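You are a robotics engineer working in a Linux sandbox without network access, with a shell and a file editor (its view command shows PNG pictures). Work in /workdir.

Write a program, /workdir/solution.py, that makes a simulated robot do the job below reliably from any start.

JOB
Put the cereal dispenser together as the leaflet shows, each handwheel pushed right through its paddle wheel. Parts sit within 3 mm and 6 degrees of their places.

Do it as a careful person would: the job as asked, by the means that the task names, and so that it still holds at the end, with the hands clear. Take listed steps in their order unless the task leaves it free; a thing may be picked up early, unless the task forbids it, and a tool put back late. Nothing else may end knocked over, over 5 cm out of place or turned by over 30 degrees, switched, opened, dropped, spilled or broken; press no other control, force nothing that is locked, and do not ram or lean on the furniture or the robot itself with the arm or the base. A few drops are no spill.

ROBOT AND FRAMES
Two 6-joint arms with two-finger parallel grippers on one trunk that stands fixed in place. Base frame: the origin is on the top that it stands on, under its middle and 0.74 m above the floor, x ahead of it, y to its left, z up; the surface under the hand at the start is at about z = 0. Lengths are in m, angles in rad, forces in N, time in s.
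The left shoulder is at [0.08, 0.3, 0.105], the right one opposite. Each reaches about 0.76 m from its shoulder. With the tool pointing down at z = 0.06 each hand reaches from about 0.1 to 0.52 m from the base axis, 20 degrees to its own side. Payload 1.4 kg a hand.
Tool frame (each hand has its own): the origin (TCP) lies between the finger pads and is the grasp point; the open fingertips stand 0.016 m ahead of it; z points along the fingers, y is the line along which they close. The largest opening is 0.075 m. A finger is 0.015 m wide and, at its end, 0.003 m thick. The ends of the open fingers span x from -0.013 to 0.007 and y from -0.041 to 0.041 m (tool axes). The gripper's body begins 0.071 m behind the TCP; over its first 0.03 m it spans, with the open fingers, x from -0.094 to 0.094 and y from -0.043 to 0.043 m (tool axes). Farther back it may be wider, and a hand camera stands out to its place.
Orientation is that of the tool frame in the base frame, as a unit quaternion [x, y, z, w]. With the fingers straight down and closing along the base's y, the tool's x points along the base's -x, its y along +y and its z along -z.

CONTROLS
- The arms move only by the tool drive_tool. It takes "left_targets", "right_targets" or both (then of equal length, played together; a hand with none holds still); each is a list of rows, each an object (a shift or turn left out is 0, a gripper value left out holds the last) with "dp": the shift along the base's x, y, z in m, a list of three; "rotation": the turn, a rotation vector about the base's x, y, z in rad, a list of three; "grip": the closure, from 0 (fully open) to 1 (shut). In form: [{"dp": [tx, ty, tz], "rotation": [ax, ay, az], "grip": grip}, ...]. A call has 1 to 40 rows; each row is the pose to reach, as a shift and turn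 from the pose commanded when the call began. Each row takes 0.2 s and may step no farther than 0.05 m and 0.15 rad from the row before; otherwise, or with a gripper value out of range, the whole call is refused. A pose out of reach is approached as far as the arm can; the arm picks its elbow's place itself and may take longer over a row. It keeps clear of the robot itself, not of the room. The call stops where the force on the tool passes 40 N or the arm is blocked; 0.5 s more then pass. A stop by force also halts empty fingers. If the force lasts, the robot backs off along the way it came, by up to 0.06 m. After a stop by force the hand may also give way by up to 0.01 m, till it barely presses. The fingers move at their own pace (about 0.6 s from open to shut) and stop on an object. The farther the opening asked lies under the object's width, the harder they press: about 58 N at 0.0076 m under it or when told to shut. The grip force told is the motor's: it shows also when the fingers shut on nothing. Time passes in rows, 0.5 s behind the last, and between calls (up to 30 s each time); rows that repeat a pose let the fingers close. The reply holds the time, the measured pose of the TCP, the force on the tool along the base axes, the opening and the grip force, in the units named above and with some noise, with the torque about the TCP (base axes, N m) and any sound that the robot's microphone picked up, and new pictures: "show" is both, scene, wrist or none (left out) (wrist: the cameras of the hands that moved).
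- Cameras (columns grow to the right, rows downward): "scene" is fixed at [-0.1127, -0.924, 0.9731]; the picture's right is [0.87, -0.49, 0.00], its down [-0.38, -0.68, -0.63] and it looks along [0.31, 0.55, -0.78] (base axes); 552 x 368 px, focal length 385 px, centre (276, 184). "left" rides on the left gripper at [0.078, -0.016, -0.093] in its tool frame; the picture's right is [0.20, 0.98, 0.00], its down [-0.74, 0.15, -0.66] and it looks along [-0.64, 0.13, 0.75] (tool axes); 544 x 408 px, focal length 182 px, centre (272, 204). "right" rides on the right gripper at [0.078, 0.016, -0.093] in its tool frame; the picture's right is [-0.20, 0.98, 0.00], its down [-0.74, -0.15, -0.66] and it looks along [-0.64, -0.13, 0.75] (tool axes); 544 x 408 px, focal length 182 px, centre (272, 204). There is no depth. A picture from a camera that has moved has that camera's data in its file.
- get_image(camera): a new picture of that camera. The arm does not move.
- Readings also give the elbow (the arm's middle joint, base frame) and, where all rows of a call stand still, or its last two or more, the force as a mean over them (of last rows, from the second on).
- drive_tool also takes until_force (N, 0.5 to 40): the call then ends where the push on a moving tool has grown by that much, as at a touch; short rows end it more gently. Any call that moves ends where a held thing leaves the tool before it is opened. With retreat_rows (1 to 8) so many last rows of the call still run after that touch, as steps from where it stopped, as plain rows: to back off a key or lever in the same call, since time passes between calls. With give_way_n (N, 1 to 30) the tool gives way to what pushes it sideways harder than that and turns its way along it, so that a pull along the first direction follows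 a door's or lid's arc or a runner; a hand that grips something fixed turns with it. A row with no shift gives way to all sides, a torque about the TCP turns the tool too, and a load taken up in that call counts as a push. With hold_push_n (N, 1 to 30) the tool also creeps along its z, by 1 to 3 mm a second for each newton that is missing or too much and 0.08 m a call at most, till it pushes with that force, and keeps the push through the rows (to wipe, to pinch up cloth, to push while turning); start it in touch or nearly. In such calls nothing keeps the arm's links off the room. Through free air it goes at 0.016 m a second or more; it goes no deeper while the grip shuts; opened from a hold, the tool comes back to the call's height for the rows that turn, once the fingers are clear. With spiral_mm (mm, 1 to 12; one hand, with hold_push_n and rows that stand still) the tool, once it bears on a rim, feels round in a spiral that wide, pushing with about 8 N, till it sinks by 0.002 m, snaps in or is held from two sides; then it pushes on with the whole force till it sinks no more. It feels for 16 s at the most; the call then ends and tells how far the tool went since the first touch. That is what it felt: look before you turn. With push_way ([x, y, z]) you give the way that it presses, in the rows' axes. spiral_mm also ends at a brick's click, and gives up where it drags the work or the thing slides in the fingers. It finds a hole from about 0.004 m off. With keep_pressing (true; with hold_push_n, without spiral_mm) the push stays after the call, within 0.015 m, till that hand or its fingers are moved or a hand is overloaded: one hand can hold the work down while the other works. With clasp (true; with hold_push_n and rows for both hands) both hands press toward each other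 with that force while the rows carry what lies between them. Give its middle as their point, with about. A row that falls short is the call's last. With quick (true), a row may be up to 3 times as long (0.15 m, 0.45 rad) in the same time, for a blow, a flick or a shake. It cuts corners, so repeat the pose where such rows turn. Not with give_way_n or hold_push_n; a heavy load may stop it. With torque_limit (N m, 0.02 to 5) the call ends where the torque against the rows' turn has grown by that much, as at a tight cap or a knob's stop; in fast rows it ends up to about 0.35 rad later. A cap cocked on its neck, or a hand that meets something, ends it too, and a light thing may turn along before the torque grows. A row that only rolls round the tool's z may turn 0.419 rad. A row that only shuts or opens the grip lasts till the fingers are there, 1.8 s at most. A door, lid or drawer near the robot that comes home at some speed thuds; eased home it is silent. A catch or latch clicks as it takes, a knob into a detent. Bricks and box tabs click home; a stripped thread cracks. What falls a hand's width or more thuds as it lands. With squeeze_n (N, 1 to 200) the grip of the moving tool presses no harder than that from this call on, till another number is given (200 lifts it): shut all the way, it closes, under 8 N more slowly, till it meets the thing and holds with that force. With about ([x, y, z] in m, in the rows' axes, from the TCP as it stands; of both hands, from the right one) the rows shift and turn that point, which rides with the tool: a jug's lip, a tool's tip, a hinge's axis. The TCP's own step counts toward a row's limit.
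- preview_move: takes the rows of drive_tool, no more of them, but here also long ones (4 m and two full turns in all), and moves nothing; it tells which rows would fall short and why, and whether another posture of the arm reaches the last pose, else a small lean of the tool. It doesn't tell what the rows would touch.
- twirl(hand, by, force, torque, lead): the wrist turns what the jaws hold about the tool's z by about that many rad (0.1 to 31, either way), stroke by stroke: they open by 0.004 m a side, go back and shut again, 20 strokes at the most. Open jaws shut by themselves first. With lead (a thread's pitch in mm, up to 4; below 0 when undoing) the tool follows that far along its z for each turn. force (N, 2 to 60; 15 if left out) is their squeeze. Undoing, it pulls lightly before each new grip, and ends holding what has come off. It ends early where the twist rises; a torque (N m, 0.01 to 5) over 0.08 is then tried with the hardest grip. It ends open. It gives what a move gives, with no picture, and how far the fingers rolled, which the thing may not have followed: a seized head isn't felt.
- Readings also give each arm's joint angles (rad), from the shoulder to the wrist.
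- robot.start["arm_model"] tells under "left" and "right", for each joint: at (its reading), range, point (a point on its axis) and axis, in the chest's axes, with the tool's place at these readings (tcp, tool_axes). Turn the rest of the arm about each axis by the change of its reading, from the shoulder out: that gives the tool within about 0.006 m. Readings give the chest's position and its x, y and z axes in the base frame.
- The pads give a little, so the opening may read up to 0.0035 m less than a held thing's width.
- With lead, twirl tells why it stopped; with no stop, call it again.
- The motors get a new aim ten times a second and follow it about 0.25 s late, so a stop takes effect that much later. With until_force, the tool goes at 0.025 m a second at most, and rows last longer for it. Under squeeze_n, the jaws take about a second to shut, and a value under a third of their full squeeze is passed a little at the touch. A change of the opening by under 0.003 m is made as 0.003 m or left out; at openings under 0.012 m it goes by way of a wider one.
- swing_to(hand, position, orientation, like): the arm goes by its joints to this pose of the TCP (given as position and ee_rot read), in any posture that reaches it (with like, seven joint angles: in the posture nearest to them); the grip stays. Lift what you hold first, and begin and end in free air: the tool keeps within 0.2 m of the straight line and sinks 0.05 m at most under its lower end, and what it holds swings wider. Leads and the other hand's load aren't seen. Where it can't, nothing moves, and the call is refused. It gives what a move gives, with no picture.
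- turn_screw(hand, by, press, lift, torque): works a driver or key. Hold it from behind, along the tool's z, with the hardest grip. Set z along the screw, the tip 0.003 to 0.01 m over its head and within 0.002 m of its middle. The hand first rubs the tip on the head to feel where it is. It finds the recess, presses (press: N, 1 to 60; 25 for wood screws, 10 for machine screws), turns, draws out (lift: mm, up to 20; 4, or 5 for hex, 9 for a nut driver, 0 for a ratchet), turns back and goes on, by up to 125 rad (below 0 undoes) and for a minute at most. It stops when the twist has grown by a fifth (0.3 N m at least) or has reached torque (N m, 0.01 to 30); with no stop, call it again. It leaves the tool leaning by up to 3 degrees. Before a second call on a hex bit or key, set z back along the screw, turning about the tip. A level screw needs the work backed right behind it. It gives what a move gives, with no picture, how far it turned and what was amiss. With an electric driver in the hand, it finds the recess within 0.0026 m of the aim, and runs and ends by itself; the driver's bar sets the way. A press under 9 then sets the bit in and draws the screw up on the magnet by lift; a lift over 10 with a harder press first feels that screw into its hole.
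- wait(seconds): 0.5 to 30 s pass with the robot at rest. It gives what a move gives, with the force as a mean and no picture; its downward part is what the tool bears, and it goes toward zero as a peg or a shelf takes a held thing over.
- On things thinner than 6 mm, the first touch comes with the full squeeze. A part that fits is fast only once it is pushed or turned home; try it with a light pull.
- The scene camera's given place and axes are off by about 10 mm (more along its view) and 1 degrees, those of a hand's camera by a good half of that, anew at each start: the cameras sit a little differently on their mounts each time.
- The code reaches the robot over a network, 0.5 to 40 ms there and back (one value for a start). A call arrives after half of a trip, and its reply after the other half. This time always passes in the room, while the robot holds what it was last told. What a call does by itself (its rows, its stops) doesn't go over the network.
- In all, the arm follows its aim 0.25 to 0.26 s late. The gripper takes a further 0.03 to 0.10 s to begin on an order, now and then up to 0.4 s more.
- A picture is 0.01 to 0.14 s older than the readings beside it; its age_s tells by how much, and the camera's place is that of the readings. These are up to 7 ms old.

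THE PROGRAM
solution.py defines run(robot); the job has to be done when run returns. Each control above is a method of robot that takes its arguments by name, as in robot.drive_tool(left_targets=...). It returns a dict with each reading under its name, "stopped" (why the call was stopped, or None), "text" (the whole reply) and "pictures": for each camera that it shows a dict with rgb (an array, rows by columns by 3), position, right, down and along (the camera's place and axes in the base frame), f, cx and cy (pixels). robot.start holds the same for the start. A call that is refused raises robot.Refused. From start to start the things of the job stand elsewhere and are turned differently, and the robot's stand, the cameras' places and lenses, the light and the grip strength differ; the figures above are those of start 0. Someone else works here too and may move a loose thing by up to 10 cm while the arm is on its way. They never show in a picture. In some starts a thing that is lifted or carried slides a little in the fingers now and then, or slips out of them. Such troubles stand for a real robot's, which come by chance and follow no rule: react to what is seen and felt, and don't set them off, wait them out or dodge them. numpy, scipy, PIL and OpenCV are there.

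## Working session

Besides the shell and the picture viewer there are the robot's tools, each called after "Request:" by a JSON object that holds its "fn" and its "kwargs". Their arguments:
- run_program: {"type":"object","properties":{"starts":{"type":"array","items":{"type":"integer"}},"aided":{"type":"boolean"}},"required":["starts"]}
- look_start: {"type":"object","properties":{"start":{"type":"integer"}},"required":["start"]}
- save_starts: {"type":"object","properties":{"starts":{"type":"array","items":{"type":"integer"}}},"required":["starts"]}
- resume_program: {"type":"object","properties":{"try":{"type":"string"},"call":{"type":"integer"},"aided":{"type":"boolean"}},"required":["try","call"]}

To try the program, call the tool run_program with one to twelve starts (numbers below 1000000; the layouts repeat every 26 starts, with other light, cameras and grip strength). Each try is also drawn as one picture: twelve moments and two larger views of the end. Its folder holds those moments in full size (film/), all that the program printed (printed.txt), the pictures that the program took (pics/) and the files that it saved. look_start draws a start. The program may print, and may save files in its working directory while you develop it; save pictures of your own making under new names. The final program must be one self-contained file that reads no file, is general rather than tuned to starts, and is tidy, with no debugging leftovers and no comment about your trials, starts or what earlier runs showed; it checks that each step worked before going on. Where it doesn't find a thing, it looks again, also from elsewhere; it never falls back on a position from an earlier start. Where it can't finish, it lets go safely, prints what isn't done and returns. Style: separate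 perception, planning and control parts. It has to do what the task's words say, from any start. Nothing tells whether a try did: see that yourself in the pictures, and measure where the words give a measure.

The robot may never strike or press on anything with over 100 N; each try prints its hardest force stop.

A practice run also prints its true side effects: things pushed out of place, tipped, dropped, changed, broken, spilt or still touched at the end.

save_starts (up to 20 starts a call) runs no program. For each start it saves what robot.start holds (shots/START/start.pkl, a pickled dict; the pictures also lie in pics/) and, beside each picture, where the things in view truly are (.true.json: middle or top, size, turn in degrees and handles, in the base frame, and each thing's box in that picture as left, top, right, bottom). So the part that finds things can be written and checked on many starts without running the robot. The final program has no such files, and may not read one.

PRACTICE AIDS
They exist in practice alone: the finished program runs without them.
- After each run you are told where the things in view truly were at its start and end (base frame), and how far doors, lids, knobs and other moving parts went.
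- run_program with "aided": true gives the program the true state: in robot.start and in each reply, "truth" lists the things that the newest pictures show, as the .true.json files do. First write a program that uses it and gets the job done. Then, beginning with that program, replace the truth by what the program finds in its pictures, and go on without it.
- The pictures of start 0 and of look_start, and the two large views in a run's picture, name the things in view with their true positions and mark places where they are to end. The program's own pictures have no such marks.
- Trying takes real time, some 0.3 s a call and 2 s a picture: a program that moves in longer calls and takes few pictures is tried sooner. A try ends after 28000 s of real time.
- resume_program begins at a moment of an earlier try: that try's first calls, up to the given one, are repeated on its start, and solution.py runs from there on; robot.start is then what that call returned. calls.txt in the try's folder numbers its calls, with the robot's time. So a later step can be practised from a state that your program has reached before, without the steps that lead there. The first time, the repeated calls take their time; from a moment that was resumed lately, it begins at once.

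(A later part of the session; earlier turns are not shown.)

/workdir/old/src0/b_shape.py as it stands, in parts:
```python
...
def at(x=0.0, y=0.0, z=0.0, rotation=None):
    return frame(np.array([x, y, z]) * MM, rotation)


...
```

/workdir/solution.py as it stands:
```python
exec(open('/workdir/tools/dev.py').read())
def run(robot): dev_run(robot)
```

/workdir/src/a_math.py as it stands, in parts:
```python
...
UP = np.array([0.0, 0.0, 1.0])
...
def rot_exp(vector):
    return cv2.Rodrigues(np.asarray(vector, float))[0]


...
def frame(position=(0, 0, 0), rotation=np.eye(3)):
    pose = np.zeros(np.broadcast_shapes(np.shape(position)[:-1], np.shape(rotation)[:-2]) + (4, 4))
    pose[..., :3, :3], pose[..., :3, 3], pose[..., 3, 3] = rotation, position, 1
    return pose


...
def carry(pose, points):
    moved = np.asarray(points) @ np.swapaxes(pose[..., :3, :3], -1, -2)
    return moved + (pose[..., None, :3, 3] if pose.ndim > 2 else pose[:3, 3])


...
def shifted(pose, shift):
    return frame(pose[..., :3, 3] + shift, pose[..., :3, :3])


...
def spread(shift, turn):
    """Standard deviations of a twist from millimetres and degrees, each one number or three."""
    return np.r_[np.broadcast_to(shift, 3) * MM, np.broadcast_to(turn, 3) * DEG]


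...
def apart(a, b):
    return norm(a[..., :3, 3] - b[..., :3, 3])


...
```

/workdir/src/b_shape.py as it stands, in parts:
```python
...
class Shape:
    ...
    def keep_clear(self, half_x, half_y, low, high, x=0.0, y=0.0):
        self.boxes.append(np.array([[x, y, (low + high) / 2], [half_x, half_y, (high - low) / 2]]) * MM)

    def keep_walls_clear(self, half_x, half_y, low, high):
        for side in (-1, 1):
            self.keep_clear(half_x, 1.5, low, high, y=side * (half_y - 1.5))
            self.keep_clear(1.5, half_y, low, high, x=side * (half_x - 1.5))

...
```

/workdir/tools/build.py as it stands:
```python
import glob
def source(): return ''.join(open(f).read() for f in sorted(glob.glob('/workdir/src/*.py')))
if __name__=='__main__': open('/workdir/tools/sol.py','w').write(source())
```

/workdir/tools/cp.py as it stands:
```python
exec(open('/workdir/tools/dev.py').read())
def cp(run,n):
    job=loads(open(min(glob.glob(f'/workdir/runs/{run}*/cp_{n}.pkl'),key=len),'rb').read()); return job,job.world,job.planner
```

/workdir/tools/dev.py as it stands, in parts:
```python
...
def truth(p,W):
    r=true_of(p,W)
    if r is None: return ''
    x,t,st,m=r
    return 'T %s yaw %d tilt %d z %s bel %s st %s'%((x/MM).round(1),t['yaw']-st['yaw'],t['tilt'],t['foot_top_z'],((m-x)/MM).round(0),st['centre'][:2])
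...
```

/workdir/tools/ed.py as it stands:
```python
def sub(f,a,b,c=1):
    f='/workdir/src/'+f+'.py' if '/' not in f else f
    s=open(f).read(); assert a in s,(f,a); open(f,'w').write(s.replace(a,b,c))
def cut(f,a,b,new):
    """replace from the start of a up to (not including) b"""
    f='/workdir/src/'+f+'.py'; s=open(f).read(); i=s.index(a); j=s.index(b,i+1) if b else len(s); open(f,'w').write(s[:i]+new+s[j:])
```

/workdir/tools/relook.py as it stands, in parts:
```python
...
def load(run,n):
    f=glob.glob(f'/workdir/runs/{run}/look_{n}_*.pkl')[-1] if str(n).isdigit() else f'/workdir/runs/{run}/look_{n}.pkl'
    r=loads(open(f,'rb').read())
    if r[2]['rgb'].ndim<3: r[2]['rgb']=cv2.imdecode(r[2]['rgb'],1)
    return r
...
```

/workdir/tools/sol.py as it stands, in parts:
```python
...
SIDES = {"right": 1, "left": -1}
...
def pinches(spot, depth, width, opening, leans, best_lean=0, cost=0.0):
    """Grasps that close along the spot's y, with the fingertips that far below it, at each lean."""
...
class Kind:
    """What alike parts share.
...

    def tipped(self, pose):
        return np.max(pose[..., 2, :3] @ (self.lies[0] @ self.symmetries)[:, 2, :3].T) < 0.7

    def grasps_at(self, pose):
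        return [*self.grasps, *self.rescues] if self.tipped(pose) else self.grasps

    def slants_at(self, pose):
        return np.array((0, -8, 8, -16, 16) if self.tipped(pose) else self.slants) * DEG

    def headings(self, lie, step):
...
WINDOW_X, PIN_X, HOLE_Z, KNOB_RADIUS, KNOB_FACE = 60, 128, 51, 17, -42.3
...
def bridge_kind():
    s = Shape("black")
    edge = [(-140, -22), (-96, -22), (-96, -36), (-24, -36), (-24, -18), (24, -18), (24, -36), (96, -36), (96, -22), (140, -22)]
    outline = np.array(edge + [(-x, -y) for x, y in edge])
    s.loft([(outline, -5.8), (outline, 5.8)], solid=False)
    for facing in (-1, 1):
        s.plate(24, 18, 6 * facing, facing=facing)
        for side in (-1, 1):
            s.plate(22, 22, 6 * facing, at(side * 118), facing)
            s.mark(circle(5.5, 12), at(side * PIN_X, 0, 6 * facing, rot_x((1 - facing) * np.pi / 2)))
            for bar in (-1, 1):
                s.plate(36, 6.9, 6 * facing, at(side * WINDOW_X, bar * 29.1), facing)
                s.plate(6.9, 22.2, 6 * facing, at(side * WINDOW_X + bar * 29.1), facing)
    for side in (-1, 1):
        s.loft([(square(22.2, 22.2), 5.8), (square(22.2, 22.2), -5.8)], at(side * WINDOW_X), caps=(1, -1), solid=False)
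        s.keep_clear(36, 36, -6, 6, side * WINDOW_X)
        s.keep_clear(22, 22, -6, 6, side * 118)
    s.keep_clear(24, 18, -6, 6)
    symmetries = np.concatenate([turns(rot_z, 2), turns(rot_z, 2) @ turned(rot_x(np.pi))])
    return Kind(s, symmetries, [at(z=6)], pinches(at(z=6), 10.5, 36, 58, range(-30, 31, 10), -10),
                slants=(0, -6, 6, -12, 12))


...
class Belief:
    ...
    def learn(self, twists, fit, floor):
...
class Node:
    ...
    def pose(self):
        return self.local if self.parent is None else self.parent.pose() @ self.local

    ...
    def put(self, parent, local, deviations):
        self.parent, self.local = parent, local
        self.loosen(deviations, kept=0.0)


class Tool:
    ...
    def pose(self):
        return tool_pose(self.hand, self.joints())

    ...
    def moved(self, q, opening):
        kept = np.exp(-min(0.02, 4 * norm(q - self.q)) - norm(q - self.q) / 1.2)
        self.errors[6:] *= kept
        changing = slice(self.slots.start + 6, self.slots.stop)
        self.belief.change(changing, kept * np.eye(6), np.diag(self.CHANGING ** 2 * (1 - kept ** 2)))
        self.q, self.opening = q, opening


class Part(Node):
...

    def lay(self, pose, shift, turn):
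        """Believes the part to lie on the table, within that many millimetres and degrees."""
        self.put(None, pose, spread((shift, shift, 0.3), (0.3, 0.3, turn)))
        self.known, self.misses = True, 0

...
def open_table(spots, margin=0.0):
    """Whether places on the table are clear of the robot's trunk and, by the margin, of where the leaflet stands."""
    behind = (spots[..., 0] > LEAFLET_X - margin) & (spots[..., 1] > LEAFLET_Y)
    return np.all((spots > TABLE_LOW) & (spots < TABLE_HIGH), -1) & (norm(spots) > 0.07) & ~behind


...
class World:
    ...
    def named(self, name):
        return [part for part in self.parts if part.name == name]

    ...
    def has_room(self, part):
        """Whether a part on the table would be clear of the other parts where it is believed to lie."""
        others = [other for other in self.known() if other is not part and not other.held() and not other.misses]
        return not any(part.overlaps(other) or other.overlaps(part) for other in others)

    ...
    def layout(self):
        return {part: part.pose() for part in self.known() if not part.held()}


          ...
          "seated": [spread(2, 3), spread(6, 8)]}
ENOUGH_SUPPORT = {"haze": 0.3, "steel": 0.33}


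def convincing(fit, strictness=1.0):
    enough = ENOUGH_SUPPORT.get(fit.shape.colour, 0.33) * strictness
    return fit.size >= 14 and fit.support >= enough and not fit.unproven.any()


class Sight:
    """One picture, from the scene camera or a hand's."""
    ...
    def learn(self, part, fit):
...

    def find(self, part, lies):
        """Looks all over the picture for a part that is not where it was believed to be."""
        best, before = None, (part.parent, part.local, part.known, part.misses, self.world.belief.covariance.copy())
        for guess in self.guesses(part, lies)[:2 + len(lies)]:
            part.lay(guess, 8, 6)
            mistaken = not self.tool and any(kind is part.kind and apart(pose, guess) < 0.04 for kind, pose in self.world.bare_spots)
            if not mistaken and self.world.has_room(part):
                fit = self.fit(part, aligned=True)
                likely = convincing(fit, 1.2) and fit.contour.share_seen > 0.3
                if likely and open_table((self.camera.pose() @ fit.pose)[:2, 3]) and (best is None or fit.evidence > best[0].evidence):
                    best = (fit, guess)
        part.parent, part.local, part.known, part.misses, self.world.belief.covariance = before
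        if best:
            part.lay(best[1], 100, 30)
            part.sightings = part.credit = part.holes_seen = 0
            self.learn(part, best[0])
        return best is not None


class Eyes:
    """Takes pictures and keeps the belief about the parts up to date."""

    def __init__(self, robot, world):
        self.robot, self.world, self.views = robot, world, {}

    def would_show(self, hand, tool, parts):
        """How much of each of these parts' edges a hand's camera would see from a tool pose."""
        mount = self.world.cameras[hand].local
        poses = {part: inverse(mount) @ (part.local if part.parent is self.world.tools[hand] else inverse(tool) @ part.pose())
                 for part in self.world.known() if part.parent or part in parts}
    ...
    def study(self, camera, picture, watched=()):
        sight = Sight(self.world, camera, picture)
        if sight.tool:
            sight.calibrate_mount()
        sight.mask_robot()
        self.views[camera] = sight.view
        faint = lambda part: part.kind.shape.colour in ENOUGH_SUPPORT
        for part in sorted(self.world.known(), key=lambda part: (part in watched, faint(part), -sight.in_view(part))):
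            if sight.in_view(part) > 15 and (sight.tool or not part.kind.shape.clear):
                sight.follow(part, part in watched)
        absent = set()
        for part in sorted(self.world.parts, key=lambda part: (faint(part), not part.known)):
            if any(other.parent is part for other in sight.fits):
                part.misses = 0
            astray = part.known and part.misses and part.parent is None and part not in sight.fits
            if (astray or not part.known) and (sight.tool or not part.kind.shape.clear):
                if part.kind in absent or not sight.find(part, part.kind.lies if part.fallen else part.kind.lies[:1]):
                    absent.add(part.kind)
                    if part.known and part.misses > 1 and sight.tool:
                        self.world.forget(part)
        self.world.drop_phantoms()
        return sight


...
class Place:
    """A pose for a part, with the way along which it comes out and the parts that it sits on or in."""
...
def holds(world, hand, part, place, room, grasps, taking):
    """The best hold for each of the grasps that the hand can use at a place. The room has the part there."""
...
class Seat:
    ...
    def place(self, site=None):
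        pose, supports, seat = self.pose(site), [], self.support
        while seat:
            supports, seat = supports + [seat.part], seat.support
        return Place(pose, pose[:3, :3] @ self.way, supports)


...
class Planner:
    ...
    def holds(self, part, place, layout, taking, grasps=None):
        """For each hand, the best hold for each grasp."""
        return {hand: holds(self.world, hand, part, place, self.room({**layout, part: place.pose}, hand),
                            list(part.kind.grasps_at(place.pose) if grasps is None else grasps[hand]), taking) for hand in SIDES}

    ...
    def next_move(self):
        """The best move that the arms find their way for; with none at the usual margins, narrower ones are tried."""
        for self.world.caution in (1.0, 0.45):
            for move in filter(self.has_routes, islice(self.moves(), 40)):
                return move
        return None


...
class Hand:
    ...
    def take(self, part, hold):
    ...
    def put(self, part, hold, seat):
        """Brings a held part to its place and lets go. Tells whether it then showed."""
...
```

```bash
cd /workdir; sed -n 135,296p src/e_fit.py; sed -n 1,35p src/d_parts.py; sed -n 100,114p src/d_parts.py; sed -n 143,224p src/d_parts.py
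```

```text
        bevels = shape.bevels[:len(a)]
        rounding = bevels[:, None] * (crest - both / np.maximum(1 + np.sum(left * right, 1), 0.3)[:, None])
        step_out = np.c_[normals, np.zeros(len(edge))] * points[:, 2:] / view.f
        for screen in screens:
            keep[keep] = ~(screen.hides(points[keep]) | screen.hides((points + 2 * step_out)[keep], 3 * MM))
        self.share_seen = keep.sum() / max(unhidden.sum(), 1)
        self.edge, self.points, self.normals = edge[keep], (points + rounding[edge])[keep], normals[keep]
        self.outline, self.directions = outline[self.edge], unit(shape.edges[self.edge, 1] - shape.edges[self.edge, 0])
        self.outer = self.outline & ~own.hides((points + 1.5 * step_out)[keep] * 50)
        vague = (bevels * ~outline)[self.edge] * view.f / self.points[:, 2]
        self.length = np.minimum(length / np.maximum(steps, 1) / self.SPACING, 1.5)[self.edge] / (1 + (vague / 2) ** 2)
        self.pixels = view.pixels(self.points)

    def slopes(self, normals=None):
        """How far each point moves across its edge, in pixels, for a twist in the camera's axes."""
        normals, depth = self.normals if normals is None else normals, self.points[:, 2:]
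        along = np.c_[normals, -np.sum(normals * self.points[:, :2], 1) / depth[:, 0]] * self.view.f / depth
        return np.c_[along, np.cross(self.points, along)]

    def likeness(self, shifts):
        """A rough measure of how well the contour suits the picture at each of these shifts."""
        rows = slice(None, None, max(1, len(self.points) // 80))
        field, (nx, ny) = self.view.field(self.shape.colour), self.normals[rows].T
        spots = np.round(self.pixels[rows]).astype(int) + self.view.MARGIN
        index = (spots @ [1, field.shape[1]])[:, None] + shifts @ [1, field.shape[1]]
        wanted = np.c_[nx * nx - ny * ny, 2 * nx * ny, self.normals[rows] * self.outer[rows, None]]
        total = (field.reshape(-1, 4)[index] @ wanted[:, :, None].astype(np.float32))[..., 0].mean(0)
        return total * self.length.sum()

    def search(self, reach, most=4):
        """Finds the picture's edges near each point, and how well each suits the shape."""
        view, count = self.view, len(self.points)
        offsets = np.arange(-reach - 1.5, reach + 1.6, 0.5)
        grid = self.pixels[:, None] + offsets[:, None] * self.normals[:, None]
        tangent = self.normals[:, None, ::-1] * [1, -1]
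        profile = sum(view.sample(view.image, grid + k * tangent) for k in (-1, 0, 1)) / 3
        order = np.arange(count)
        together = (self.edge[:, None] == self.edge) & (np.abs(order[:, None] - order) <= (4 if self.shape.clear else 1))
        pooled = together.sum(1)
        profile = ((together / pooled[:, None]).astype(np.float32) @ profile.reshape(count, -1)).reshape(profile.shape)
        change, third = profile[:, 2:] - profile[:, :-2], np.full(3, 1 / 3, np.float32)
        strength = np.sqrt(np.maximum(2 * change ** 2 @ third - (change @ third) ** 2, 0))
        floor = (0.9 + 0.006 * profile[:, 2:-2] @ third) * (0.4 + 1.3 / np.sqrt(pooled))[:, None]
        mid, before, after = strength[:, 1:-1], strength[:, :-2], strength[:, 2:]
        ratio = mid / floor
        merit = np.where((mid > before) & (mid >= after), ramp(ratio, 0.6, 1.2) * ratio / (ratio + 1.5), 0)
        place = offsets[2:-2] + 0.25 * (before - after) / np.minimum(before - 2 * mid + after, -1e-6)
        spots, out = grid[:, 2:-2], 1.6 * self.normals[:, None]
        merit *= view.sample(view.free, spots + out) * view.sample(view.free, spots - out)
        colours = np.array(self.shape.edge_colours)[self.edge]
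        for colour in set(colours) & set(view.colours):
            rows = colours == colour
            inner, outer = (view.sample(view.colours[colour], (spots + k * out)[rows]) for k in (-1, 1))
            border = self.outer if colour == self.shape.colour else self.outline
            suits = np.where(border[rows, None], inner * (1 - 0.7 * outer), 0.6 * np.maximum(inner, outer))
            least = {"steel": 0.35, "black": 0.3, "haze": 0.7}.get(colour, 0.1)
            merit[rows] *= least + (1 - least) * suits
        best = np.argsort(-merit, 1)[:, :most]
        self.offsets, self.merits = np.take_along_axis(place, best, 1), np.take_along_axis(merit, best, 1)

    def found(self):
        """For each point, the merit of the edge that lies right on it."""
        return np.max(self.merits * np.exp(-0.5 * (self.offsets / 0.9) ** 2), 1)


def shift_grid(reach, most=12):
    steps = np.unique(np.round(np.linspace(-reach, reach, 2 * int(min(reach / 1.5, most)) + 1))).astype(int)
    return np.stack(np.meshgrid(steps, steps), -1).reshape(-1, 2)


class Fit:
    """Brings a shape's edges onto the picture's.

    The shape is expected at a pose in the camera's axes, and off it by a twist with the covariance
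    doubt. That twist is root @ unknowns, the unknowns being standard normal beforehand.
    """

    def __init__(self, view, shape, expected, doubt, screens, aligned=False):
        self.view, self.shape, self.expected, self.screens = view, shape, expected, screens
        self.root = np.linalg.cholesky(doubt)
        self.unknowns, self.information, self.scatter = np.zeros(6), np.eye(6), np.eye(6)
        self.support = self.size = self.evidence = 0.0
        self.proofs, self.unproven = np.zeros(3), np.zeros(3, bool)
        if self.trace():
            self.slide(aligned)
        if self.trace() and self.blur() > 1.2:
            self.explore()
        for reach, widths in ((4, (1.5, 1.0)), (3, (0.8, 0.6, 0.6))):
            if self.trace():
                self.search(reach)
                self.unknowns = self.climb(self.unknowns[None], widths)[0][0]
        if self.trace():
            self.judge()

    def judge(self):
        """Rates the result. One of the shape's axes is unproven if the edges that run across it are not found."""
        self.contour.search(2, 2)
        found, lengths = self.contour.found(), self.contour.length
        self.size = lengths.sum()
        self.support = found @ lengths / self.size
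        self.evidence = self.size * (self.support - 0.15) - 0.5 * self.unknowns @ self.unknowns
        across = (1 - self.contour.directions ** 2) * lengths[:, None]
        self.proofs = (found - 0.15) @ across
        self.unproven = (across.sum(0) >= 10) & (found @ across < 0.4 * self.support * across.sum(0))

    def likelihood(self):
        """What the picture alone tells of the twist, as an information matrix and vector."""
        back = np.linalg.inv(self.root)
        return back.T @ (self.information - np.eye(6)) @ back, back.T @ self.information @ self.unknowns

    def trace(self):
        self.pose = nudged(self.expected, self.root @ self.unknowns)
        self.contour = Contour(self.view, self.shape, self.pose, self.screens)
        self.twists = adjoint(self.pose) @ self.root
        self.slopes = self.contour.slopes() @ self.twists
        return len(self.slopes) > 5

    def blur(self):
        """How far, in pixels, the edges may still be from where they are traced."""
        return np.percentile(norm(self.slopes @ self.scatter), 80)

    def search(self, reach):
        self.contour.search(reach)
        self.targets = self.contour.offsets + (self.slopes @ self.unknowns)[:, None]

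    def slide(self, aligned):
        """Where the whole contour may lie far off, first finds the shift that suits it."""
        count = len(self.slopes)
        drift = np.array([self.contour.slopes(np.tile(n, (count, 1))).mean(0) for n in np.eye(2)]) @ self.twists
        covariance = drift @ drift.T + 4 * np.eye(2)
        reach = min(3 * np.sqrt(np.linalg.eigvalsh(covariance)[-1]), self.view.MARGIN - 1)
        if reach > 13:
            shifts, weights = shift_grid(3 if aligned else reach, 22), np.linalg.inv(covariance)
            best = shifts[np.argmax(self.contour.likeness(shifts) - 0.5 * np.sum(shifts @ weights * shifts, 1))]
            self.unknowns = drift.T @ weights @ best
            self.scatter = np.linalg.cholesky(np.eye(6) - drift.T @ weights @ drift)

    def weigh(self, tries, width, rows=slice(None)):
        misses = self.targets[rows] - (tries @ self.slopes[rows].T)[..., None]
        return self.contour.merits[rows] * np.exp(-0.5 * (misses / width) ** 2)

    def climb(self, tries, widths):
        for width in widths:
            weights = self.weigh(tries, width)
            weight = weights.max(2) * self.contour.length / max(width, 1.0) ** 2
            targets = self.targets[np.arange(len(self.targets)), weights.argmax(2)]
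            weighted = self.slopes.T * weight[:, None]
            information = weighted @ self.slopes + np.eye(6)
            tries = np.linalg.solve(information, weighted @ targets[..., None])[..., 0]
        self.information = information[0]
        return tries, self.weigh(tries, widths[-1]).max(2) @ self.contour.length - 0.5 * np.sum(tries ** 2, 1)

    def explore(self, draws=500, kept=12):
        blur = self.blur()
        self.search(int(np.clip(2.8 * blur, 4, 30)))
        tries = self.unknowns + np.random.default_rng(0).normal(size=(draws, 6)) @ self.scatter.T
        tries[0] = self.unknowns
        width, rows = float(np.clip(blur / 2.5, 1.2, 4)), slice(None, None, max(1, len(self.slopes) // 70))
        scores = self.weigh(tries, width, rows).max(2) @ self.contour.length[rows]
        scores[0] = np.inf
        tries, scores = self.climb(tries[np.argsort(-scores)[:kept]], np.geomspace(width, 0.8, 6))
        self.unknowns = tries[np.argmax(scores)]


# ======================================================================================
# The parts: how they look, lie and may be held
# ======================================================================================

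def turns(rotate, count):
    return turned(rotate(np.arange(count) * 2 * np.pi / count))


class Grasp:
    """The tool's pose in a part's axes, with the width gripped and the opening to come in with.

    A grasp that is only planned keeps the full margins; one that has been made needs just a share of them.
    """

    def __init__(self, pose, width, opening, cost=0.0, margins=1.0):
        self.pose, self.width, self.opening, self.cost, self.margins = pose, width, opening, cost, margins

    def release(self):
        return min(self.opening, self.width + 13 * MM)


def pinches(spot, depth, width, opening, leans, best_lean=0, cost=0.0):
    """Grasps that close along the spot's y, with the fingertips that far below it, at each lean."""
    tip = np.array([(6, 0, 16), (-3, 0, 16), (-11, 0, 11), (-29, 0, -11), (-65, 0, -51)])
    found = []
    for lean in leans:
        rotation = rot_y(-lean * DEG) @ FINGERS_DOWN
        height = -depth - (tip @ rotation.T)[:, 2].min()
        back = -(rotation @ [-1, 0, 16 - min(depth / 2, 8)])[0]
        found.append(Grasp(spot @ at(back, 0, height, rotation), width * MM, opening * MM, cost + ((lean - best_lean) / 40) ** 2))
    return found




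def tray_kind():
    s = Shape("black")
    outer, inner = square(100, 39.9, 7.1), square(97.6, 37.5, 4.7)
    s.loft([(outer, 0), (outer, 20), (inner, 20), (inner, 2.5)], round_sides=True, soft=(0, 1, 2), unseen=(3,), bevel=(7.5, 1.1, 1.1, 0))
    s.keep_clear(100, 40, 0, 2.5)
    s.keep_walls_clear(100, 40, 2.5, 20)
    grasps = [g for turn in turns(rot_z, 2) for x in (0, -15, 15, -45, 45)
              for g in pinches(at(x, 38.8, 20) @ turn, 10.5, 2.5, 30, range(-40, 41, 10), 0, (x / 30) ** 2)]
    grasps += [g for turn in turns(rot_z, 2)
               for g in pinches(at(98.5, 0, 20) @ ACROSS @ turn, 10.5, 2.5, 30, range(-30, 41, 10), 0, 1.5)]
    return Kind(s, turns(rot_z, 2), [at()], grasps, slants=(0, -8, 8, -16, 16))


    for side in (-1, 1):
        s.mark(circle(4.5, 12), at(0, side * 29, HOLE_Z, rot_x(-side * np.pi / 2)))
    s.keep_walls_clear(29, 29, 16, 66)
    s.keep_clear(21, 21, 0, 16)
    grasps = [g for turn in turns(rot_z, 4)[:2] for g in pinches(at(z=66) @ turn, 22, 58, 75, [*range(-60, 61, 10), 90], 5)]
    grasps += [g for turn in turns(rot_z, 4)[:2] for flip in turns(rot_z, 2)
               for g in pinches(turn @ at(0, 27.5, 66) @ flip, 14, 3.1, 28, range(-20, 21, 10), 0, 2.0)]
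    on_side = at(0, 33, 29, rot_x(90 * DEG))
    return Kind(s, turns(rot_z, 2), [at(), on_side, on_side @ ACROSS], grasps)


def paddle_kind():
    s = Shape("red")
    s.loft([(circle(7.3, 12), -25.3), (circle(7.3, 12), 25.3)], ALONG_Y, round_sides=True)
    for turn in turns(rot_z, 6):
        s.block(6.75, 1.1, -19.25, 19.25, ALONG_Y @ turn @ at(14.05))
    for side in (-1, 1):
        s.mark(circle(4.4, 12), at(0, side * 25.3, 0, rot_x(-side * np.pi / 2)))
    s.keep_clear(12, 25, -19, 19)
    s.keep_clear(21, 19, -3, 3)
    symmetries = np.concatenate([turns(rot_y, 6), turns(rot_y, 6) @ turned(rot_z(np.pi))])
    return Kind(s, symmetries, [at(z=18.7), at(0, 0, 26, rot_x(63 * DEG))],
                pinches(at(z=18.5) @ ACROSS, 11, 22.7, 40, range(-40, 51, 10), 0))


def handwheel_kind(colour):
    s = Shape(colour)
    s.loft([(circle(KNOB_RADIUS), KNOB_FACE), (circle(KNOB_RADIUS), -21.4)], ALONG_Y, round_sides=True, bevel=2.6)
    s.loft([(circle(7, 12), -21.4), (circle(7, 12), -18.7)], ALONG_Y, caps=(0, 1), round_sides=True, unseen=(0,))
    s.loft([(circle(4.07, 12), -18.7), (circle(4.07, 12), 39), (circle(2.7, 12), 42.5)], ALONG_Y, caps=(0, 1),
           round_sides=True, soft=(1, 2), colour="steel")
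    s.keep_clear(15, 11, -15, 15, 0, -32)
    s.keep_clear(4, 32, -4, 4, 0, 10.5)
    # The fingers widen to one side; unless they lean well away, that side meets the chute before the shaft is home.
    grasps = [g for turn, leans, cost in ((1, (30, 40, 50), 0), (1, (20,), 0.6), (1, range(-30, 11, 10), 3), (-1, range(-30, 21, 10), 0),
                                          (-1, (30, 40, 50), 3))
              for g in pinches(at(0, -34, 5, rot_z(turn * 90 * DEG)), 11, 34.4, 56, leans, 0, cost)]
    lies = [at(z=KNOB_RADIUS), at(0, 0, -KNOB_FACE, rot_x(90 * DEG))]
    return Kind(s, turns(rot_y, 24), lies, grasps, [(colour, np.array([0, -32, 0]) * MM)])


def hopper_kind():
    s = Shape("haze", clear=True)
    s.loft([(square(half, half), z) for half, z in ((25.5, 0), (25.5, 11.8), (47.5, 39.5), (47.5, 130), (44.6, 130))], caps=(0, 0))
    s.keep_walls_clear(47.5, 47.5, 30, 130)
    s.keep_clear(28, 28, 0, 30)
    grasps = [g for turn in turns(rot_z, 2) for g in pinches(at(0, 46, 130) @ turn, 24, 2, 30, range(-50, 51, 10), 20)]
    neck = at(25.5, 0, 0, rot_y(90 * DEG))
    rescues = [g for turn in turns(rot_z, 2) for g in pinches(at(0, 46, 130) @ turn @ at(15), 16, 2, 30, (60, 70), 20, 1.0)]
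    rescues += pinches(neck @ at(-5), 28, 57, 75, range(-30, 11, 10), 0, 2.5)
    rescues += pinches(neck @ ACROSS @ ACROSS, 28, 57, 75, (20, 30, 40), 40, 2.5)
    return Kind(s, turns(rot_z, 4), [at(), at(0, 65, 47.5, rot_x(90 * DEG))], grasps, rescues=rescues)


def lid_kind(colour):
    s = Shape(colour)
    plug = square(43.7, 43.7, 3.4)
    s.loft([(plug, 0), (plug, 8.4)], round_sides=True, unseen=(1,), bevel=(1.8, 0))
    s.block(48.3, 48.3, 8.4, 11.1, bevel=0.3)
    s.loft([(circle(9.2), 11.1), (circle(9.5), 23.5), (circle(11.8), 28.2), (circle(11.8), 32)], caps=(0, 1), round_sides=True,
           soft=(1, 2), bevel=(0, 0, 0, 0.8))
    s.keep_clear(48.5, 48.5, 0, 10)
    s.keep_clear(9, 9, 10, 32)
    grasps = [g for turn in turns(rot_z, 24)[:6] for g in pinches(at(z=32) @ turn, 17, 22, 48, range(-50, 51, 10), 20)]
    return Kind(s, turns(rot_z, 4), [at()], grasps, [(colour, np.array([0, 0, 11]) * MM)])


def finger_shape(hand, opening):
    """The fingers as their camera sees them; the carriage and the body only hide."""
    s, half = Shape("finger"), opening / MM / 2
    for side in (-1, 1):
        root = -67 if side == -SIDES[hand] else -61.5
        rings = [(np.array([(6, 0.3), (6, thick), (6 - wide, thick), (6 - wide, hollow)]) + [0, half], z)
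                 for z, wide, thick, hollow in ((root, 85, 23.3, 3.2), (-50.5, 71, 23.8, 3.2), (-10.6, 35.4, 7.3, 0.8),
                                                (11, 16.7, 3.3, 0), (16, 8.9, 2.4, -0.2))]
        s.loft([((ring * [1, side])[::side], z) for ring, z in rings], round_sides=True, soft=(4,), unseen=(0, 1, 2, 3))
    count = len(s.edges)
    s.block(8, 20, -80, -60.5, at(-2, -SIDES[hand] * (half - 17)))
    s.block(20, 14, -80, -60, at(-70, SIDES[hand] * (half + 10)))
    s.block(47, 49, -100, -70, at(-44))
    s.edges, s.outline_only = s.edges[:count], s.outline_only[:count]
    return s
```

```bash
cd /workdir; cat tools/dropsol.py; echo ------; cat tools/drop_exp.py; echo -----; cat tools/rs; sed -n 140,175p tools/dev.py; ls -d runs/07[2-9]* runs/08[0-5]* | tr '\n' ' '
```

```text
exec(open('/workdir/tools/dev.py').read())
def inject(robot,names):
    rng=np.random.default_rng(int(abs(robot.start['left_position'][0]*1e4+robot.start['right_position'][2]*1e5))); left=list(names); near=Hand.carry_near
    def carry_near(self,part,place):
        if part.name in left:
            left.remove(part.name); goal=shifted(place.pose,place.way)@inverse(part.local)
            self.go(goal,short=rng.uniform(.35,.7)*apart(goal,self.tool.pose()))
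            log('DROP',part.name,(part.middle()/MM).round())
            self.arm.grip(part.grasp.release()); self.arm.grip(part.grasp.release()); self.arm.grip(0.0)
            raise Trouble('dropped on purpose')
        near(self,part,place)
    Hand.carry_near=carry_near
def run(robot):
    inject(robot,['hopper']); dev_run(robot)
------
"""take each part, carry it up and on, let it fall, note how it lies"""
exec(open('/workdir/tools/dev.py').read())
def drop_run(robot):
    global REC
    hook(99); REC=Rec(robot); job=Job(REC); job.survey(); W=job.world; pl=job.planner; rng=np.random.default_rng(int(REC.start['left_position'][0]*1e4))
    order=sorted(pl.seats,key=lambda s:-s.part.kind.middle[2])
    for seat in order:
        p=seat.part
        if p.name in('bridge',): continue
        for rep in range(2):
            if not p.known: break
            try:
                hs=[h for d in pl.holds(p,Place(p.pose()),W.layout(),True).values() for h in d.values()]
                if not hs: break
                h=min(hs,key=lambda h:h.cost+rng.uniform(0,1)); hand=job.hands[h.hand]; job.hands[other(h.hand)].park(); hand.take(p,h)
                t=hand.tool.pose(); inward=unit((arm_root(h.hand)-t[:3,3])*[1,1,0])
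                goal=frame(t[:3,3]+rng.uniform(.06,.15)*UP,rot_exp(rng.normal(size=3)*.12+np.cross(-inward,UP)*.15)@t[:3,:3])
                try: hand.go(goal)
                except Trouble: hand.withdraw(.05*UP)
                z=carry(p.pose(),p.kind.skin)[:,2].min(); m=p.middle(); hand.arm.grip(p.grasp.release()); REC.wait(seconds=2); p.lose(); job.eyes.look('scene'); hand.look()
                job.eyes.look('scene')
                c=[t for t in REC.T if TN.get(t['name'])==p.name]
                t=min(c,key=lambda t:norm((t['centre']-m)[:2])) if c else None
                log('DROP',p.name,'from %.0f'%(z/MM),t and ('moved %.0f z %.0f tilt %d %s'%(norm((t['centre']-m)[:2])/MM,t['centre'][2]/MM,t['tilt'],t['foot_top_z'])),'known',p.known)
            except Trouble as e:
                log('TROUBLE',e); job.recover()
                for q in W.held(): job.hands[q.parent.hand].arm.grip(.06); q.lose()
                break
-----
#!/bin/bash
# rs run call steps
cat > /workdir/solution.py <<E
exec(open('/workdir/tools/dev.py').read())
def run(robot): dev_run(robot,('$1',$2),$3)
E
        except (DeadEnd,Trouble,robot.Refused) as r: log('STOPPING',r)
        job.finish(); job.eyes.look('scene')
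        for s in job.planner.seats if job.planner else ():
            r=true_of(s.part,job.world)
            if r is not None:
                want=carry(s.pose(at()),s.part.kind.middle); log('END',short(s.part),((r[0]-want)/MM).round(1),'yaw',(r[1]['yaw']-r[2]['yaw']+45)%90-45,'tilt',r[1]['tilt'],'bel %.2f'%(s.fault() if s.taken() else 9))
    except Enough: pass
runs/072_start350 runs/073_start361 runs/073_start362 runs/073_start363 runs/073_start365 runs/073_start366 runs/073_start367 runs/073_start369 runs/073_start370 runs/074_start362 runs/075_start344 runs/076_start344 runs/077_start344 runs/078_start344 runs/079_start344 runs/080_start344 runs/081_start362 runs/082_start369 runs/083_start371 runs/083_start372 runs/083_start373 runs/083_start374 runs/083_start375 runs/083_start376 runs/083_start377 runs/083_start378 runs/083_start379 runs/083_start380 runs/083_start381 runs/083_start382 runs/084_start374 runs/085_start374 
```

```bash
cd /workdir; export OMP_NUM_THREADS=1 OPENBLAS_NUM_THREADS=1; cp -r src old/src094; cat src/a_math.py | sed -n 1,128p | grep -n "^def \|^[A-Z]" ; python3 - <<'E'
exec(open('tools/ed.py').read())
cut('g_sight','    def find(self, part, lies):','''

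class Eyes''','''    def propped(self, part, guess):
        """Poses that look like a resting one, but in which the part leans on something or lies on top of it."""
        middle = carry(guess, part.kind.middle)
        ray = self.camera.pose()[:3, 3] - middle
        found = [shifted(guess, ray * 2.5 * PROP / ray[2])]
        for way in (way for way in np.r_[guess[:3, :3].T, -guess[:3, :3].T] if abs(way[2]) < 0.1):
            slope = min(PROP / np.max((carry(guess, part.kind.skin) - middle) @ way), 0.5)
            found.append(frame(middle + ray * PROP / ray[2], rot_exp(slope * np.cross(way, UP))) @ frame(-middle) @ guess)
        return found

    def rate(self, part, guess, propped):
        """Fits a part near a guess. Tells the fit's merit, which is nil if the part cannot be there."""
        part.lay(guess, 8, 6, propped)
        mistaken = not self.tool and any(kind is part.kind and apart(pose, guess) < 0.04 for kind, pose in self.world.bare_spots)
        if mistaken or self.world.has_room(part) == propped:
            return 0.0, None
        fit = self.fit(part, aligned=not propped)
        likely = convincing(fit, 1.2) and fit.contour.share_seen > 0.3 and open_table((self.camera.pose() @ fit.pose)[:2, 3])
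        return likely * (0.8 * fit.evidence - 15 if propped else max(fit.evidence, 1e-3)), fit

    def find(self, part):
        """Looks all over the picture for a part that is not where it was believed to be. A fallen one may lie in any way."""
        lies = part.kind.lies if part.fallen else part.kind.lies[:1]
        before = (part.parent, part.local, part.known, part.misses, self.world.belief.covariance.copy())
        guesses = [(guess, False) for guess in self.guesses(part, lies)[:2 + len(lies)]]
        if part.fallen and self.tool:
            guesses += [(pose, True) for guess, _ in guesses for pose in self.propped(part, guess)]
        rated = [(*self.rate(part, *guess), *guess) for guess in guesses]
        merit, fit, guess, propped = max(rated, key=lambda entry: entry[0], default=(0, None, None, None))
        part.parent, part.local, part.known, part.misses, self.world.belief.covariance = before
        if merit > 0:
            part.lay(guess, 100, 30, propped)
            part.sightings = part.credit = part.holes_seen = 0
            self.learn(part, fit)
        return merit > 0
''')
sub('g_sight','''not sight.find(part, part.kind.lies if part.fallen else part.kind.lies[:1]):''','''not sight.find(part):''')
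sub('g_sight','''ENOUGH_SUPPORT = {"haze": 0.3, "steel": 0.33}
''','''ENOUGH_SUPPORT = {"haze": 0.3, "steel": 0.33}
PROP = 0.012
''')
sub('f_world','''    def lay(self, pose, shift, turn):
        """Believes the part to lie on the table, within that many millimetres and degrees."""
        self.put(None, pose, spread((shift, shift, 0.3), (0.3, 0.3, turn)))
''','''    def lay(self, pose, shift, turn, propped=False):
        """Believes the part to lie on the table, or propped up by something, within that many millimetres and degrees."""
        self.put(None, pose, spread((shift, shift, 7), (6, 6, turn)) if propped else spread((shift, shift, 0.3), (0.3, 0.3, turn)))
''')
sub('g_sight','''        if mistaken or self.world.has_room(part) == propped:''','''        if mistaken or not (propped or self.world.has_room(part)):''')
E
python3 tools/build.py; cat > tools/prop.py <<'E'
"""prop.py run a b name: redo looks, tell what is found of that part"""
import sys
run,a,b,name=sys.argv[1:5]; sys.argv=['x']
exec(open('/workdir/tools/relook.py').read().split("if __name__")[0])
rate=Sight.rate; R=[]
def rate2(s,p,g,pr):
    r=rate(s,p,g,pr)
    if p.name==name and r[1]: R.append('%s%.0f(%.2f/%d)'%('p' if pr else 'L',r[0],r[1].support,r[1].size))
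    return r
Sight.rate=rate2
for n in range(int(a),int(b)):
    try: W,cam,pic,watched,T=load(run,n)
    except IndexError: continue
    ps=[p for p in W.named(name) if not p.known]; R.clear(); t0=time.time()
    if not ps: continue
    s=Eyes(None,W).study(cam,pic,watched); p=ps[0]; ts=[t for t in T or [] if TN.get(t['name'])==name]
    st=W.named('stand')[0]; out=''
    if p.known:
        REC=type('R',(),{})(); REC.T=T; REC.truth={}
        out='FOUND tilt %.0f '%np.degrees(np.arccos(np.clip(abs(p.pose()[2,2]),0,1)))+truth(p,W)
    if ts or p.known: print(n,cam,'%.1fs'%(time.time()-t0),out,'' if p.known and not os.environ.get('V') else ' '.join(sorted(R,key=lambda x:-float(x.split('(')[1][:4]))[:3]))
E
V=1 python3 tools/prop.py 094_start413 167 260 bridge
```

```text
15:MM = 0.001
16:DEG = np.pi / 180
17:UP = np.array([0.0, 0.0, 1.0])
20:def rot_about(axis, angle):
30:def rot_x(angle):
34:def rot_y(angle):
38:def rot_z(angle):
42:def rot_exp(vector):
46:def rot_log(matrix):
50:def frame(position=(0, 0, 0), rotation=np.eye(3)):
56:def at(x=0.0, y=0.0, z=0.0, rotation=np.eye(3)):
61:def turned(rotation):
65:def inverse(pose):
70:def carry(pose, points):
75:def nudged(pose, twist):
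80:def offset(start, end):
86:def shifted(pose, shift):
90:def blend(start, end, share):
94:def skew(v):
98:def adjoint(pose):
106:def spread(shift, turn):
111:def norm(v):
115:def unit(v):
119:def ramp(values, low, high):
123:def apart(a, b):
127:def angle_between(a, b):
```

```bash
cd /workdir; export OMP_NUM_THREADS=1 OPENBLAS_NUM_THREADS=1; ls runs/094_start413 | grep look_1[6-8]; python3 - <<'E'
exec(open('/workdir/tools/relook.py').read().split("if __name__")[0])
W,cam,pic,w,T=load('094_start413',171); print([(p.name,p.known,p.fallen) for p in W.parts]); print(T and [t['name'] for t in T])
E
```

```text
look_162_scene.pkl
look_163_right.pkl
look_165_right.pkl
look_167_right.pkl
look_168_right.pkl
look_169_scene.pkl
look_171_right.pkl
look_174_left.pkl
look_177_right.pkl
look_17_scene.pkl
look_180_left.pkl
look_181_scene.pkl
look_183_left.pkl
look_186_right.pkl
look_188_right.pkl
[('stand', True, False), ('tray', True, False), ('bridge', False, True), ('chute', True, False), ('paddle wheel', True, False), ('hopper', True, False), ('orange handwheel', True, False), ('orange lid', True, False), ('chute', True, False), ('paddle wheel', True, False), ('hopper', True, False), ('green handwheel', True, False), ('green lid', True, False)]
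['dispenser stand', 'crumb tray', 'dispenser bridge', 'dispenser chute', 'paddle wheel', 'orange handwheel', 'cereal hopper', 'orange hopper lid', 'dispenser chute', 'paddle wheel', 'green handwheel', 'cereal hopper', 'green hopper lid']
```

```bash
cd /workdir; export OMP_NUM_THREADS=1 OPENBLAS_NUM_THREADS=1; sed -i 's/^run,a,b,name=sys.argv\[1:5\]; /A=sys.argv[1:5]; /; s/^rate=Sight.rate; R=\[\]/run,a,b,name=A; rate=Sight.rate; R=[]/' tools/prop.py; V=1 python3 tools/prop.py 094_start413 167 260 bridge
```

```text
169 scene 0.3s  L0(0.30/110) L0(0.24/73)
171 right 0.7s FOUND tilt 18 T [-15.7  80.   17. ] yaw 180 tilt 18 z [0.0, 0.033] bel [ 1. -0.  0.] st [0.283, -0.179] p-2(0.70/31) p89(0.64/276) p93(0.64/276)
174 left 1.0s  p-0(0.14/411) p-0(0.14/372) L0(0.13/316)
177 right 0.7s FOUND tilt 18 T [-15.7  80.   17. ] yaw 180 tilt 18 z [0.0, 0.033] bel [-1.  0. -2.] st [0.283, -0.179] p86(0.63/269) p81(0.62/270) p46(0.41/296)
180 left 0.8s  p-0(0.17/209) p-0(0.17/388) p-0(0.16/185)
181 scene 0.2s  L0(0.31/109) L0(0.29/77)
183 left 0.9s FOUND tilt 17 T [-15.7  80.   17. ] yaw 180 tilt 18 z [0.0, 0.033] bel [-2. -0.  2.] st [0.283, -0.179] p33(0.57/143) p29(0.56/142) p27(0.55/141)
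186 right 0.7s  p-0(0.39/48) p-0(0.37/53) p-0(0.36/55)
188 right 0.9s FOUND tilt 18 T [-15.7  80.   17. ] yaw 180 tilt 18 z [0.0, 0.033] bel [-0.  0. -1.] st [0.283, -0.179] p90(0.54/339) p41(0.41/286) p0(0.38/318)
190 right 0.7s  p-0(0.36/44) L0(0.30/87) p-0(0.29/103)
191 scene 0.3s  L0(0.28/112) L0(0.28/79)
193 right 0.7s  p0(0.38/182) p-0(0.38/60) p0(0.33/147)
196 left 0.6s FOUND tilt 19 T [-15.7  80.   17. ] yaw 180 tilt 18 z [0.0, 0.033] bel [ 666. -520.    0.] st [0.283, -0.179] p3(0.85/34) p9(0.76/57) p12(0.76/61)
198 left 0.6s FOUND tilt 7 T [-15.7  80.   17. ] yaw 180 tilt 18 z [0.0, 0.033] bel [ 537. -255.   22.] st [0.283, -0.179] p8(0.52/80) p6(0.50/76) p5(0.48/78)
201 right 0.7s FOUND tilt 18 T [-15.7  80.   17. ] yaw 180 tilt 18 z [0.0, 0.033] bel [ 0. -0. -0.] st [0.283, -0.179] p93(0.66/275) p68(0.57/277) p0(0.36/257)
202 scene 0.3s  L0(0.30/110) L0(0.27/80)
204 right 0.7s  p0(0.51/207) p0(0.33/321) p0(0.29/245)
207 left 1.3s FOUND tilt 17 T [-15.7  80.   17. ] yaw 180 tilt 18 z [0.0, 0.033] bel [5. 1. 4.] st [0.283, -0.179] p63(0.54/272) p70(0.54/271) p34(0.40/261)
215 scene 0.3s  L0(0.30/110) L0(0.24/77)
218 left 1.0s  p-0(0.27/125) p0(0.25/218) p-0(0.23/202)
221 right 0.9s  p-0(0.31/127) p0(0.29/173) p0(0.25/294)
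223 right 0.6s FOUND tilt 18 T [-15.7  80.   17. ] yaw 180 tilt 18 z [0.0, 0.033] bel [ 1.  0. -0.] st [0.283, -0.179] p-2(0.71/33) p12(0.65/75) p91(0.64/273)
226 left 0.8s  p-0(0.30/72) L0(0.27/68) p-0(0.27/100)
227 scene 0.2s  L0(0.31/110) L0(0.28/69)
230 right 0.5s FOUND tilt 18 T [-15.7  80.   17. ] yaw 180 tilt 18 z [0.0, 0.033] bel [0. 0. 0.] st [0.283, -0.179] p112(0.58/382) p0(0.35/347) p0(0.34/342)
232 right 0.7s FOUND tilt 18 T [-15.7  80.   17. ] yaw 180 tilt 18 z [0.0, 0.033] bel [ 1. -1.  0.] st [0.283, -0.179] p8(0.52/79) p3(0.50/80) p1(0.43/76)
234 right 0.7s FOUND tilt 18 T [-15.7  80.   17. ] yaw 180 tilt 18 z [0.0, 0.033] bel [ 0.  0. -0.] st [0.283, -0.179] p135(0.64/385) p26(0.63/120) p26(0.60/117)
237 left 0.6s FOUND tilt 19 T [-15.7  80.   17. ] yaw 180 tilt 18 z [0.0, 0.033] bel [ 667. -521.   18.] st [0.283, -0.179] p2(0.83/34) p18(0.78/74) p11(0.76/59)
238 scene 0.2s  L0(0.30/109) L0(0.27/70) L0(0.17/138)
240 left 1.0s FOUND tilt 18 T [-15.7  80.   17. ] yaw 180 tilt 18 z [0.0, 0.033] bel [1. 1. 6.] st [0.283, -0.179] p69(0.53/274) p45(0.43/283) p0(0.37/259)
243 right 0.9s  p0(0.54/195) p0(0.30/234) p0(0.29/248)
246 left 0.6s FOUND tilt 19 T [-15.7  80.   17. ] yaw 180 tilt 18 z [0.0, 0.033] bel [1. 1. 1.] st [0.283, -0.179] p4(0.64/51) p2(0.61/49) p2(0.58/53)
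248 left 0.7s  p0(0.26/239) p-0(0.24/70) L0(0.22/249)
249 scene 0.3s  L0(0.27/109) L0(0.26/72)
252 right 0.7s  p-0(0.21/212) p-0(0.20/223) p-0(0.20/198)
254 right 0.5s  p-0(0.16/191) p-0(0.13/194) p-0(0.13/205)
```

```bash
cd /workdir; export OMP_NUM_THREADS=1 OPENBLAS_NUM_THREADS=1; python3 - <<'E'
exec(open('tools/ed.py').read())
sub('g_sight','0.8 * fit.evidence - 15','0.8 * fit.evidence - 35')
sub('d_parts','''    def tipped(self, pose):
        return np.max(pose[..., 2, :3] @ (self.lies[0] @ self.symmetries)[:, 2, :3].T) < 0.7

    def grasps_at(self, pose):
        return [*self.grasps, *self.rescues] if self.tipped(pose) else self.grasps

    def slants_at(self, pose):
        return np.array((0, -8, 8, -16, 16) if self.tipped(pose) else self.slants) * DEG
''','''    def tipped(self, pose, degrees=45):
        return np.max(pose[..., 2, :3] @ (self.lies[0] @ self.symmetries)[:, 2, :3].T) < np.cos(degrees * DEG)

    def grasps_at(self, pose):
        return [*self.grasps, *self.rescues] if self.tipped(pose, 5) else self.grasps

    def slants_at(self, pose):
        return np.array((0, -8, 8, -16, 16) if self.tipped(pose, 5) else self.slants) * DEG
''')
sub('d_parts','''    return Kind(s, symmetries, [at(z=6)], pinches(at(z=6), 10.5, 36, 58, range(-30, 31, 10), -10),
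                slants=(0, -6, 6, -12, 12))''','''    rescues = [g for side in (-1, 1) for x in (-50, 50) for g in pinches(at(x, side * 29.1, 6), 10.5, 13.8, 28, range(-30, 31, 15), 0, 2.0)]
    return Kind(s, symmetries, [at(z=6)], pinches(at(z=6), 10.5, 36, 58, range(-30, 31, 10), -10),
                slants=(0, -6, 6, -12, 12), rescues=rescues)''')
sub('d_parts','''        s.keep_clear(36, 36, -6, 6, side * WINDOW_X)
''','''        s.keep_walls_clear(36, 36, -6, 6, side * WINDOW_X)
''') if 0 else None
E
grep -n "def keep_clear" -A22 src/b_shape.py; grep -n "def direct" -A14 src/k_plan.py
```

```text
85:    def keep_clear(self, half_x, half_y, low, high, x=0.0, y=0.0):
86-        self.boxes.append(np.array([[x, y, (low + high) / 2], [half_x, half_y, (high - low) / 2]]) * MM)
87-
88-    def keep_walls_clear(self, half_x, half_y, low, high):
89-        for side in (-1, 1):
90-            self.keep_clear(half_x, 1.5, low, high, y=side * (half_y - 1.5))
91-            self.keep_clear(1.5, half_y, low, high, x=side * (half_x - 1.5))
92-
93-    def skin(self, spacing=26 * MM):
94-        """Points spread over the boxes."""
95-        points = []
96-        for centre, half in self.boxes:
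97-            lines = [np.linspace(-h, h, int(2 * h / spacing) + 2) if h > 3 * MM else [0.0] for h in half]
98-            points += list(centre + np.stack(np.meshgrid(*lines), -1).reshape(-1, 3))
99-        return np.array(points)[np.unique(np.round(np.array(points) / (9 * MM)), axis=0, return_index=True)[1]]
110:    def direction(self):
111-        return self.pose()[:3, :3] @ unit(self.way)
112-
113-    def pose_at(self, gap):
114-        return shifted(self.pose(), gap * self.direction())
115-
116-    def stages(self):
117-        """Gaps to reach in turn, past the rim and home, each with its feels and the shortfalls that are snug and enough."""
118-        beyond, snug, enough = np.array((4, 1.2, 3) if self.shallow else (7, 2.8, 3.5)) * MM
119-        return (self.depth - beyond, self.feels, snug, enough), (0.0, self.feels, self.snug, self.slack)
120-
121-    def across(self, radii, angles):
122-        """Shifts across the way."""
123-        return np.stack([radii * np.cos(angles), radii * np.sin(angles)], -1) @ np.linalg.svd(self.direction()[None])[2][1:]
124-
--
296:    def direct(self, part, goal, layout, seat=None):
297-        if part.held():
298-            takes = self.present_hold(part)
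299-            puts = self.holds(part, goal, layout, False, takes)
300-            return [Move(part, takes[hand][grasp], put, seat) for hand in SIDES for grasp, put in puts[hand].items()]
301-        puts = self.holds(part, goal, layout, False)
302-        takes = self.holds(part, self.source(part, layout), layout, True, puts)
303-        moves = [Move(part, take, puts[hand][grasp], seat) for hand in SIDES for grasp, take in takes[hand].items()]
304-        return sorted(moves, key=lambda move: move.cost)
305-
306-    def layout_before(self, seat, layout, site=None):
307-        """How things will stand when it is this seat's turn."""
308-        earlier = self.seats[:self.seats.index(seat)]
309-        moved = {} if site is None else {self.stand: site}
310-        return {**layout, **moved, **{s.part: s.pose(site) for s in earlier if site is not None or not s.taken()}}
```

```bash
cd /workdir; export OMP_NUM_THREADS=1 OPENBLAS_NUM_THREADS=1; python3 - <<'E'
exec(open('tools/ed.py').read())
sub('d_parts','''        s.keep_clear(36, 36, -6, 6, side * WINDOW_X)
''','''        for bar in (-1, 1):
            s.keep_clear(36, 6.9, -6, 6, side * WINDOW_X, bar * 29.1)
            s.keep_clear(6.9, 22, -6, 6, side * WINDOW_X + bar * 29.1)
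''')
sub('d_parts','''    rescues = [g for side in (-1, 1) for x in (-50, 50) for g in pinches(at(x, side * 29.1, 6), 10.5, 13.8, 28, range(-30, 31, 15), 0, 2.0)]
''','''    rescues = pinches(at(z=6), 9, 36, 46, range(-30, 31, 10), -10, 0.7)
    rescues += [g for side in (-1, 1) for x in (-WINDOW_X, WINDOW_X)
                for g in pinches(at(x, side * 29.1, 6), 10.5, 13.8, 28, range(-30, 31, 15), 0, 2.0)]
''')
E
python3 tools/build.py; cat > /tmp/d2.py <<'E'
exec(open('/workdir/tools/relook.py').read().split("if __name__")[0])
exec(open('/workdir/tools/cp.py').read().split('\n',1)[1])
job,W,P=cp('094_start413',169); w,cam,pic,_,T=load('094_start413',171)
for h in SIDES: W.tools[h].moved(w.tools[h].q,w.tools[h].opening)
job.eyes.study(cam,pic); b=W.named('bridge')[0]; print(b.known,b.kind.tipped(b.pose(),5),len(b.kind.skin))
for W.caution in (1,0.45):
    t=time.time(); H=P.holds(b,Place(b.pose()),W.layout(),True)
    for hand in H:
        print(W.caution,hand,[(round(g.width*1e3),(g.pose[:2,3]*1e3).round().tolist(),round(h.cost,1)) for g,h in H[hand].items()])
t=time.time(); m=P.next_move(); print(time.time()-t, m and (m.part.name,m.cost,m.seat,m.take.hand,m.take.grasp.width,m.put.place.pose[:3,3]))
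E
python3 /tmp/d2.py
```

```text
True True 126
1 right [(14, [-58.0, -29.0], np.float64(5.1)), (14, [-61.0, -29.0], np.float64(4.6)), (14, [-64.0, -29.0], np.float64(4.6)), (14, [-66.0, -29.0], np.float64(5.1)), (14, [62.0, -29.0], np.float64(7.0)), (14, [59.0, -29.0], np.float64(4.4)), (14, [56.0, -29.0], np.float64(4.3)), (14, [54.0, -29.0], np.float64(4.8)), (14, [-58.0, 29.0], np.float64(4.8)), (14, [-61.0, 29.0], np.float64(4.6)), (14, [-64.0, 29.0], np.float64(5.5)), (14, [-66.0, 29.0], np.float64(8.0)), (14, [62.0, 29.0], np.float64(4.9)), (14, [59.0, 29.0], np.float64(4.6)), (14, [56.0, 29.0], np.float64(4.7)), (14, [54.0, 29.0], np.float64(5.2))]
1 left [(14, [-66.0, 29.0], np.float64(4.7))]
0.45 right [(36, [-1.0, 0.0], np.float64(5.8)), (36, [-3.0, 0.0], np.float64(5.8)), (36, [-5.0, 0.0], np.float64(5.4)), (36, [-6.0, 0.0], np.float64(5.6)), (36, [-3.0, 0.0], np.float64(6.6)), (36, [-5.0, 0.0], np.float64(6.3)), (36, [-7.0, 0.0], np.float64(6.4)), (14, [-58.0, -29.0], np.float64(5.1)), (14, [-61.0, -29.0], np.float64(4.6)), (14, [-64.0, -29.0], np.float64(4.6)), (14, [-66.0, -29.0], np.float64(5.1)), (14, [62.0, -29.0], np.float64(7.0)), (14, [59.0, -29.0], np.float64(4.4)), (14, [56.0, -29.0], np.float64(4.3)), (14, [54.0, -29.0], np.float64(4.8)), (14, [-58.0, 29.0], np.float64(4.8)), (14, [-61.0, 29.0], np.float64(4.6)), (14, [-64.0, 29.0], np.float64(5.5)), (14, [-66.0, 29.0], np.float64(8.0)), (14, [62.0, 29.0], np.float64(4.9)), (14, [59.0, 29.0], np.float64(4.6)), (14, [56.0, 29.0], np.float64(4.7)), (14, [54.0, 29.0], np.float64(5.2))]
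0.45 left [(14, [-66.0, 29.0], np.float64(4.7))]
2.286978006362915 ('bridge', np.float64(12.370783025845842), None, 'right', 0.013800000000000002, array([ 0.34, -0.64,  0.01]))
```

```bash
cd /workdir; tools/rs 094_start413 169 3; cat solution.py
```

```text
exec(open('/workdir/tools/dev.py').read())
def run(robot): dev_run(robot,('094_start413',169),3)
```

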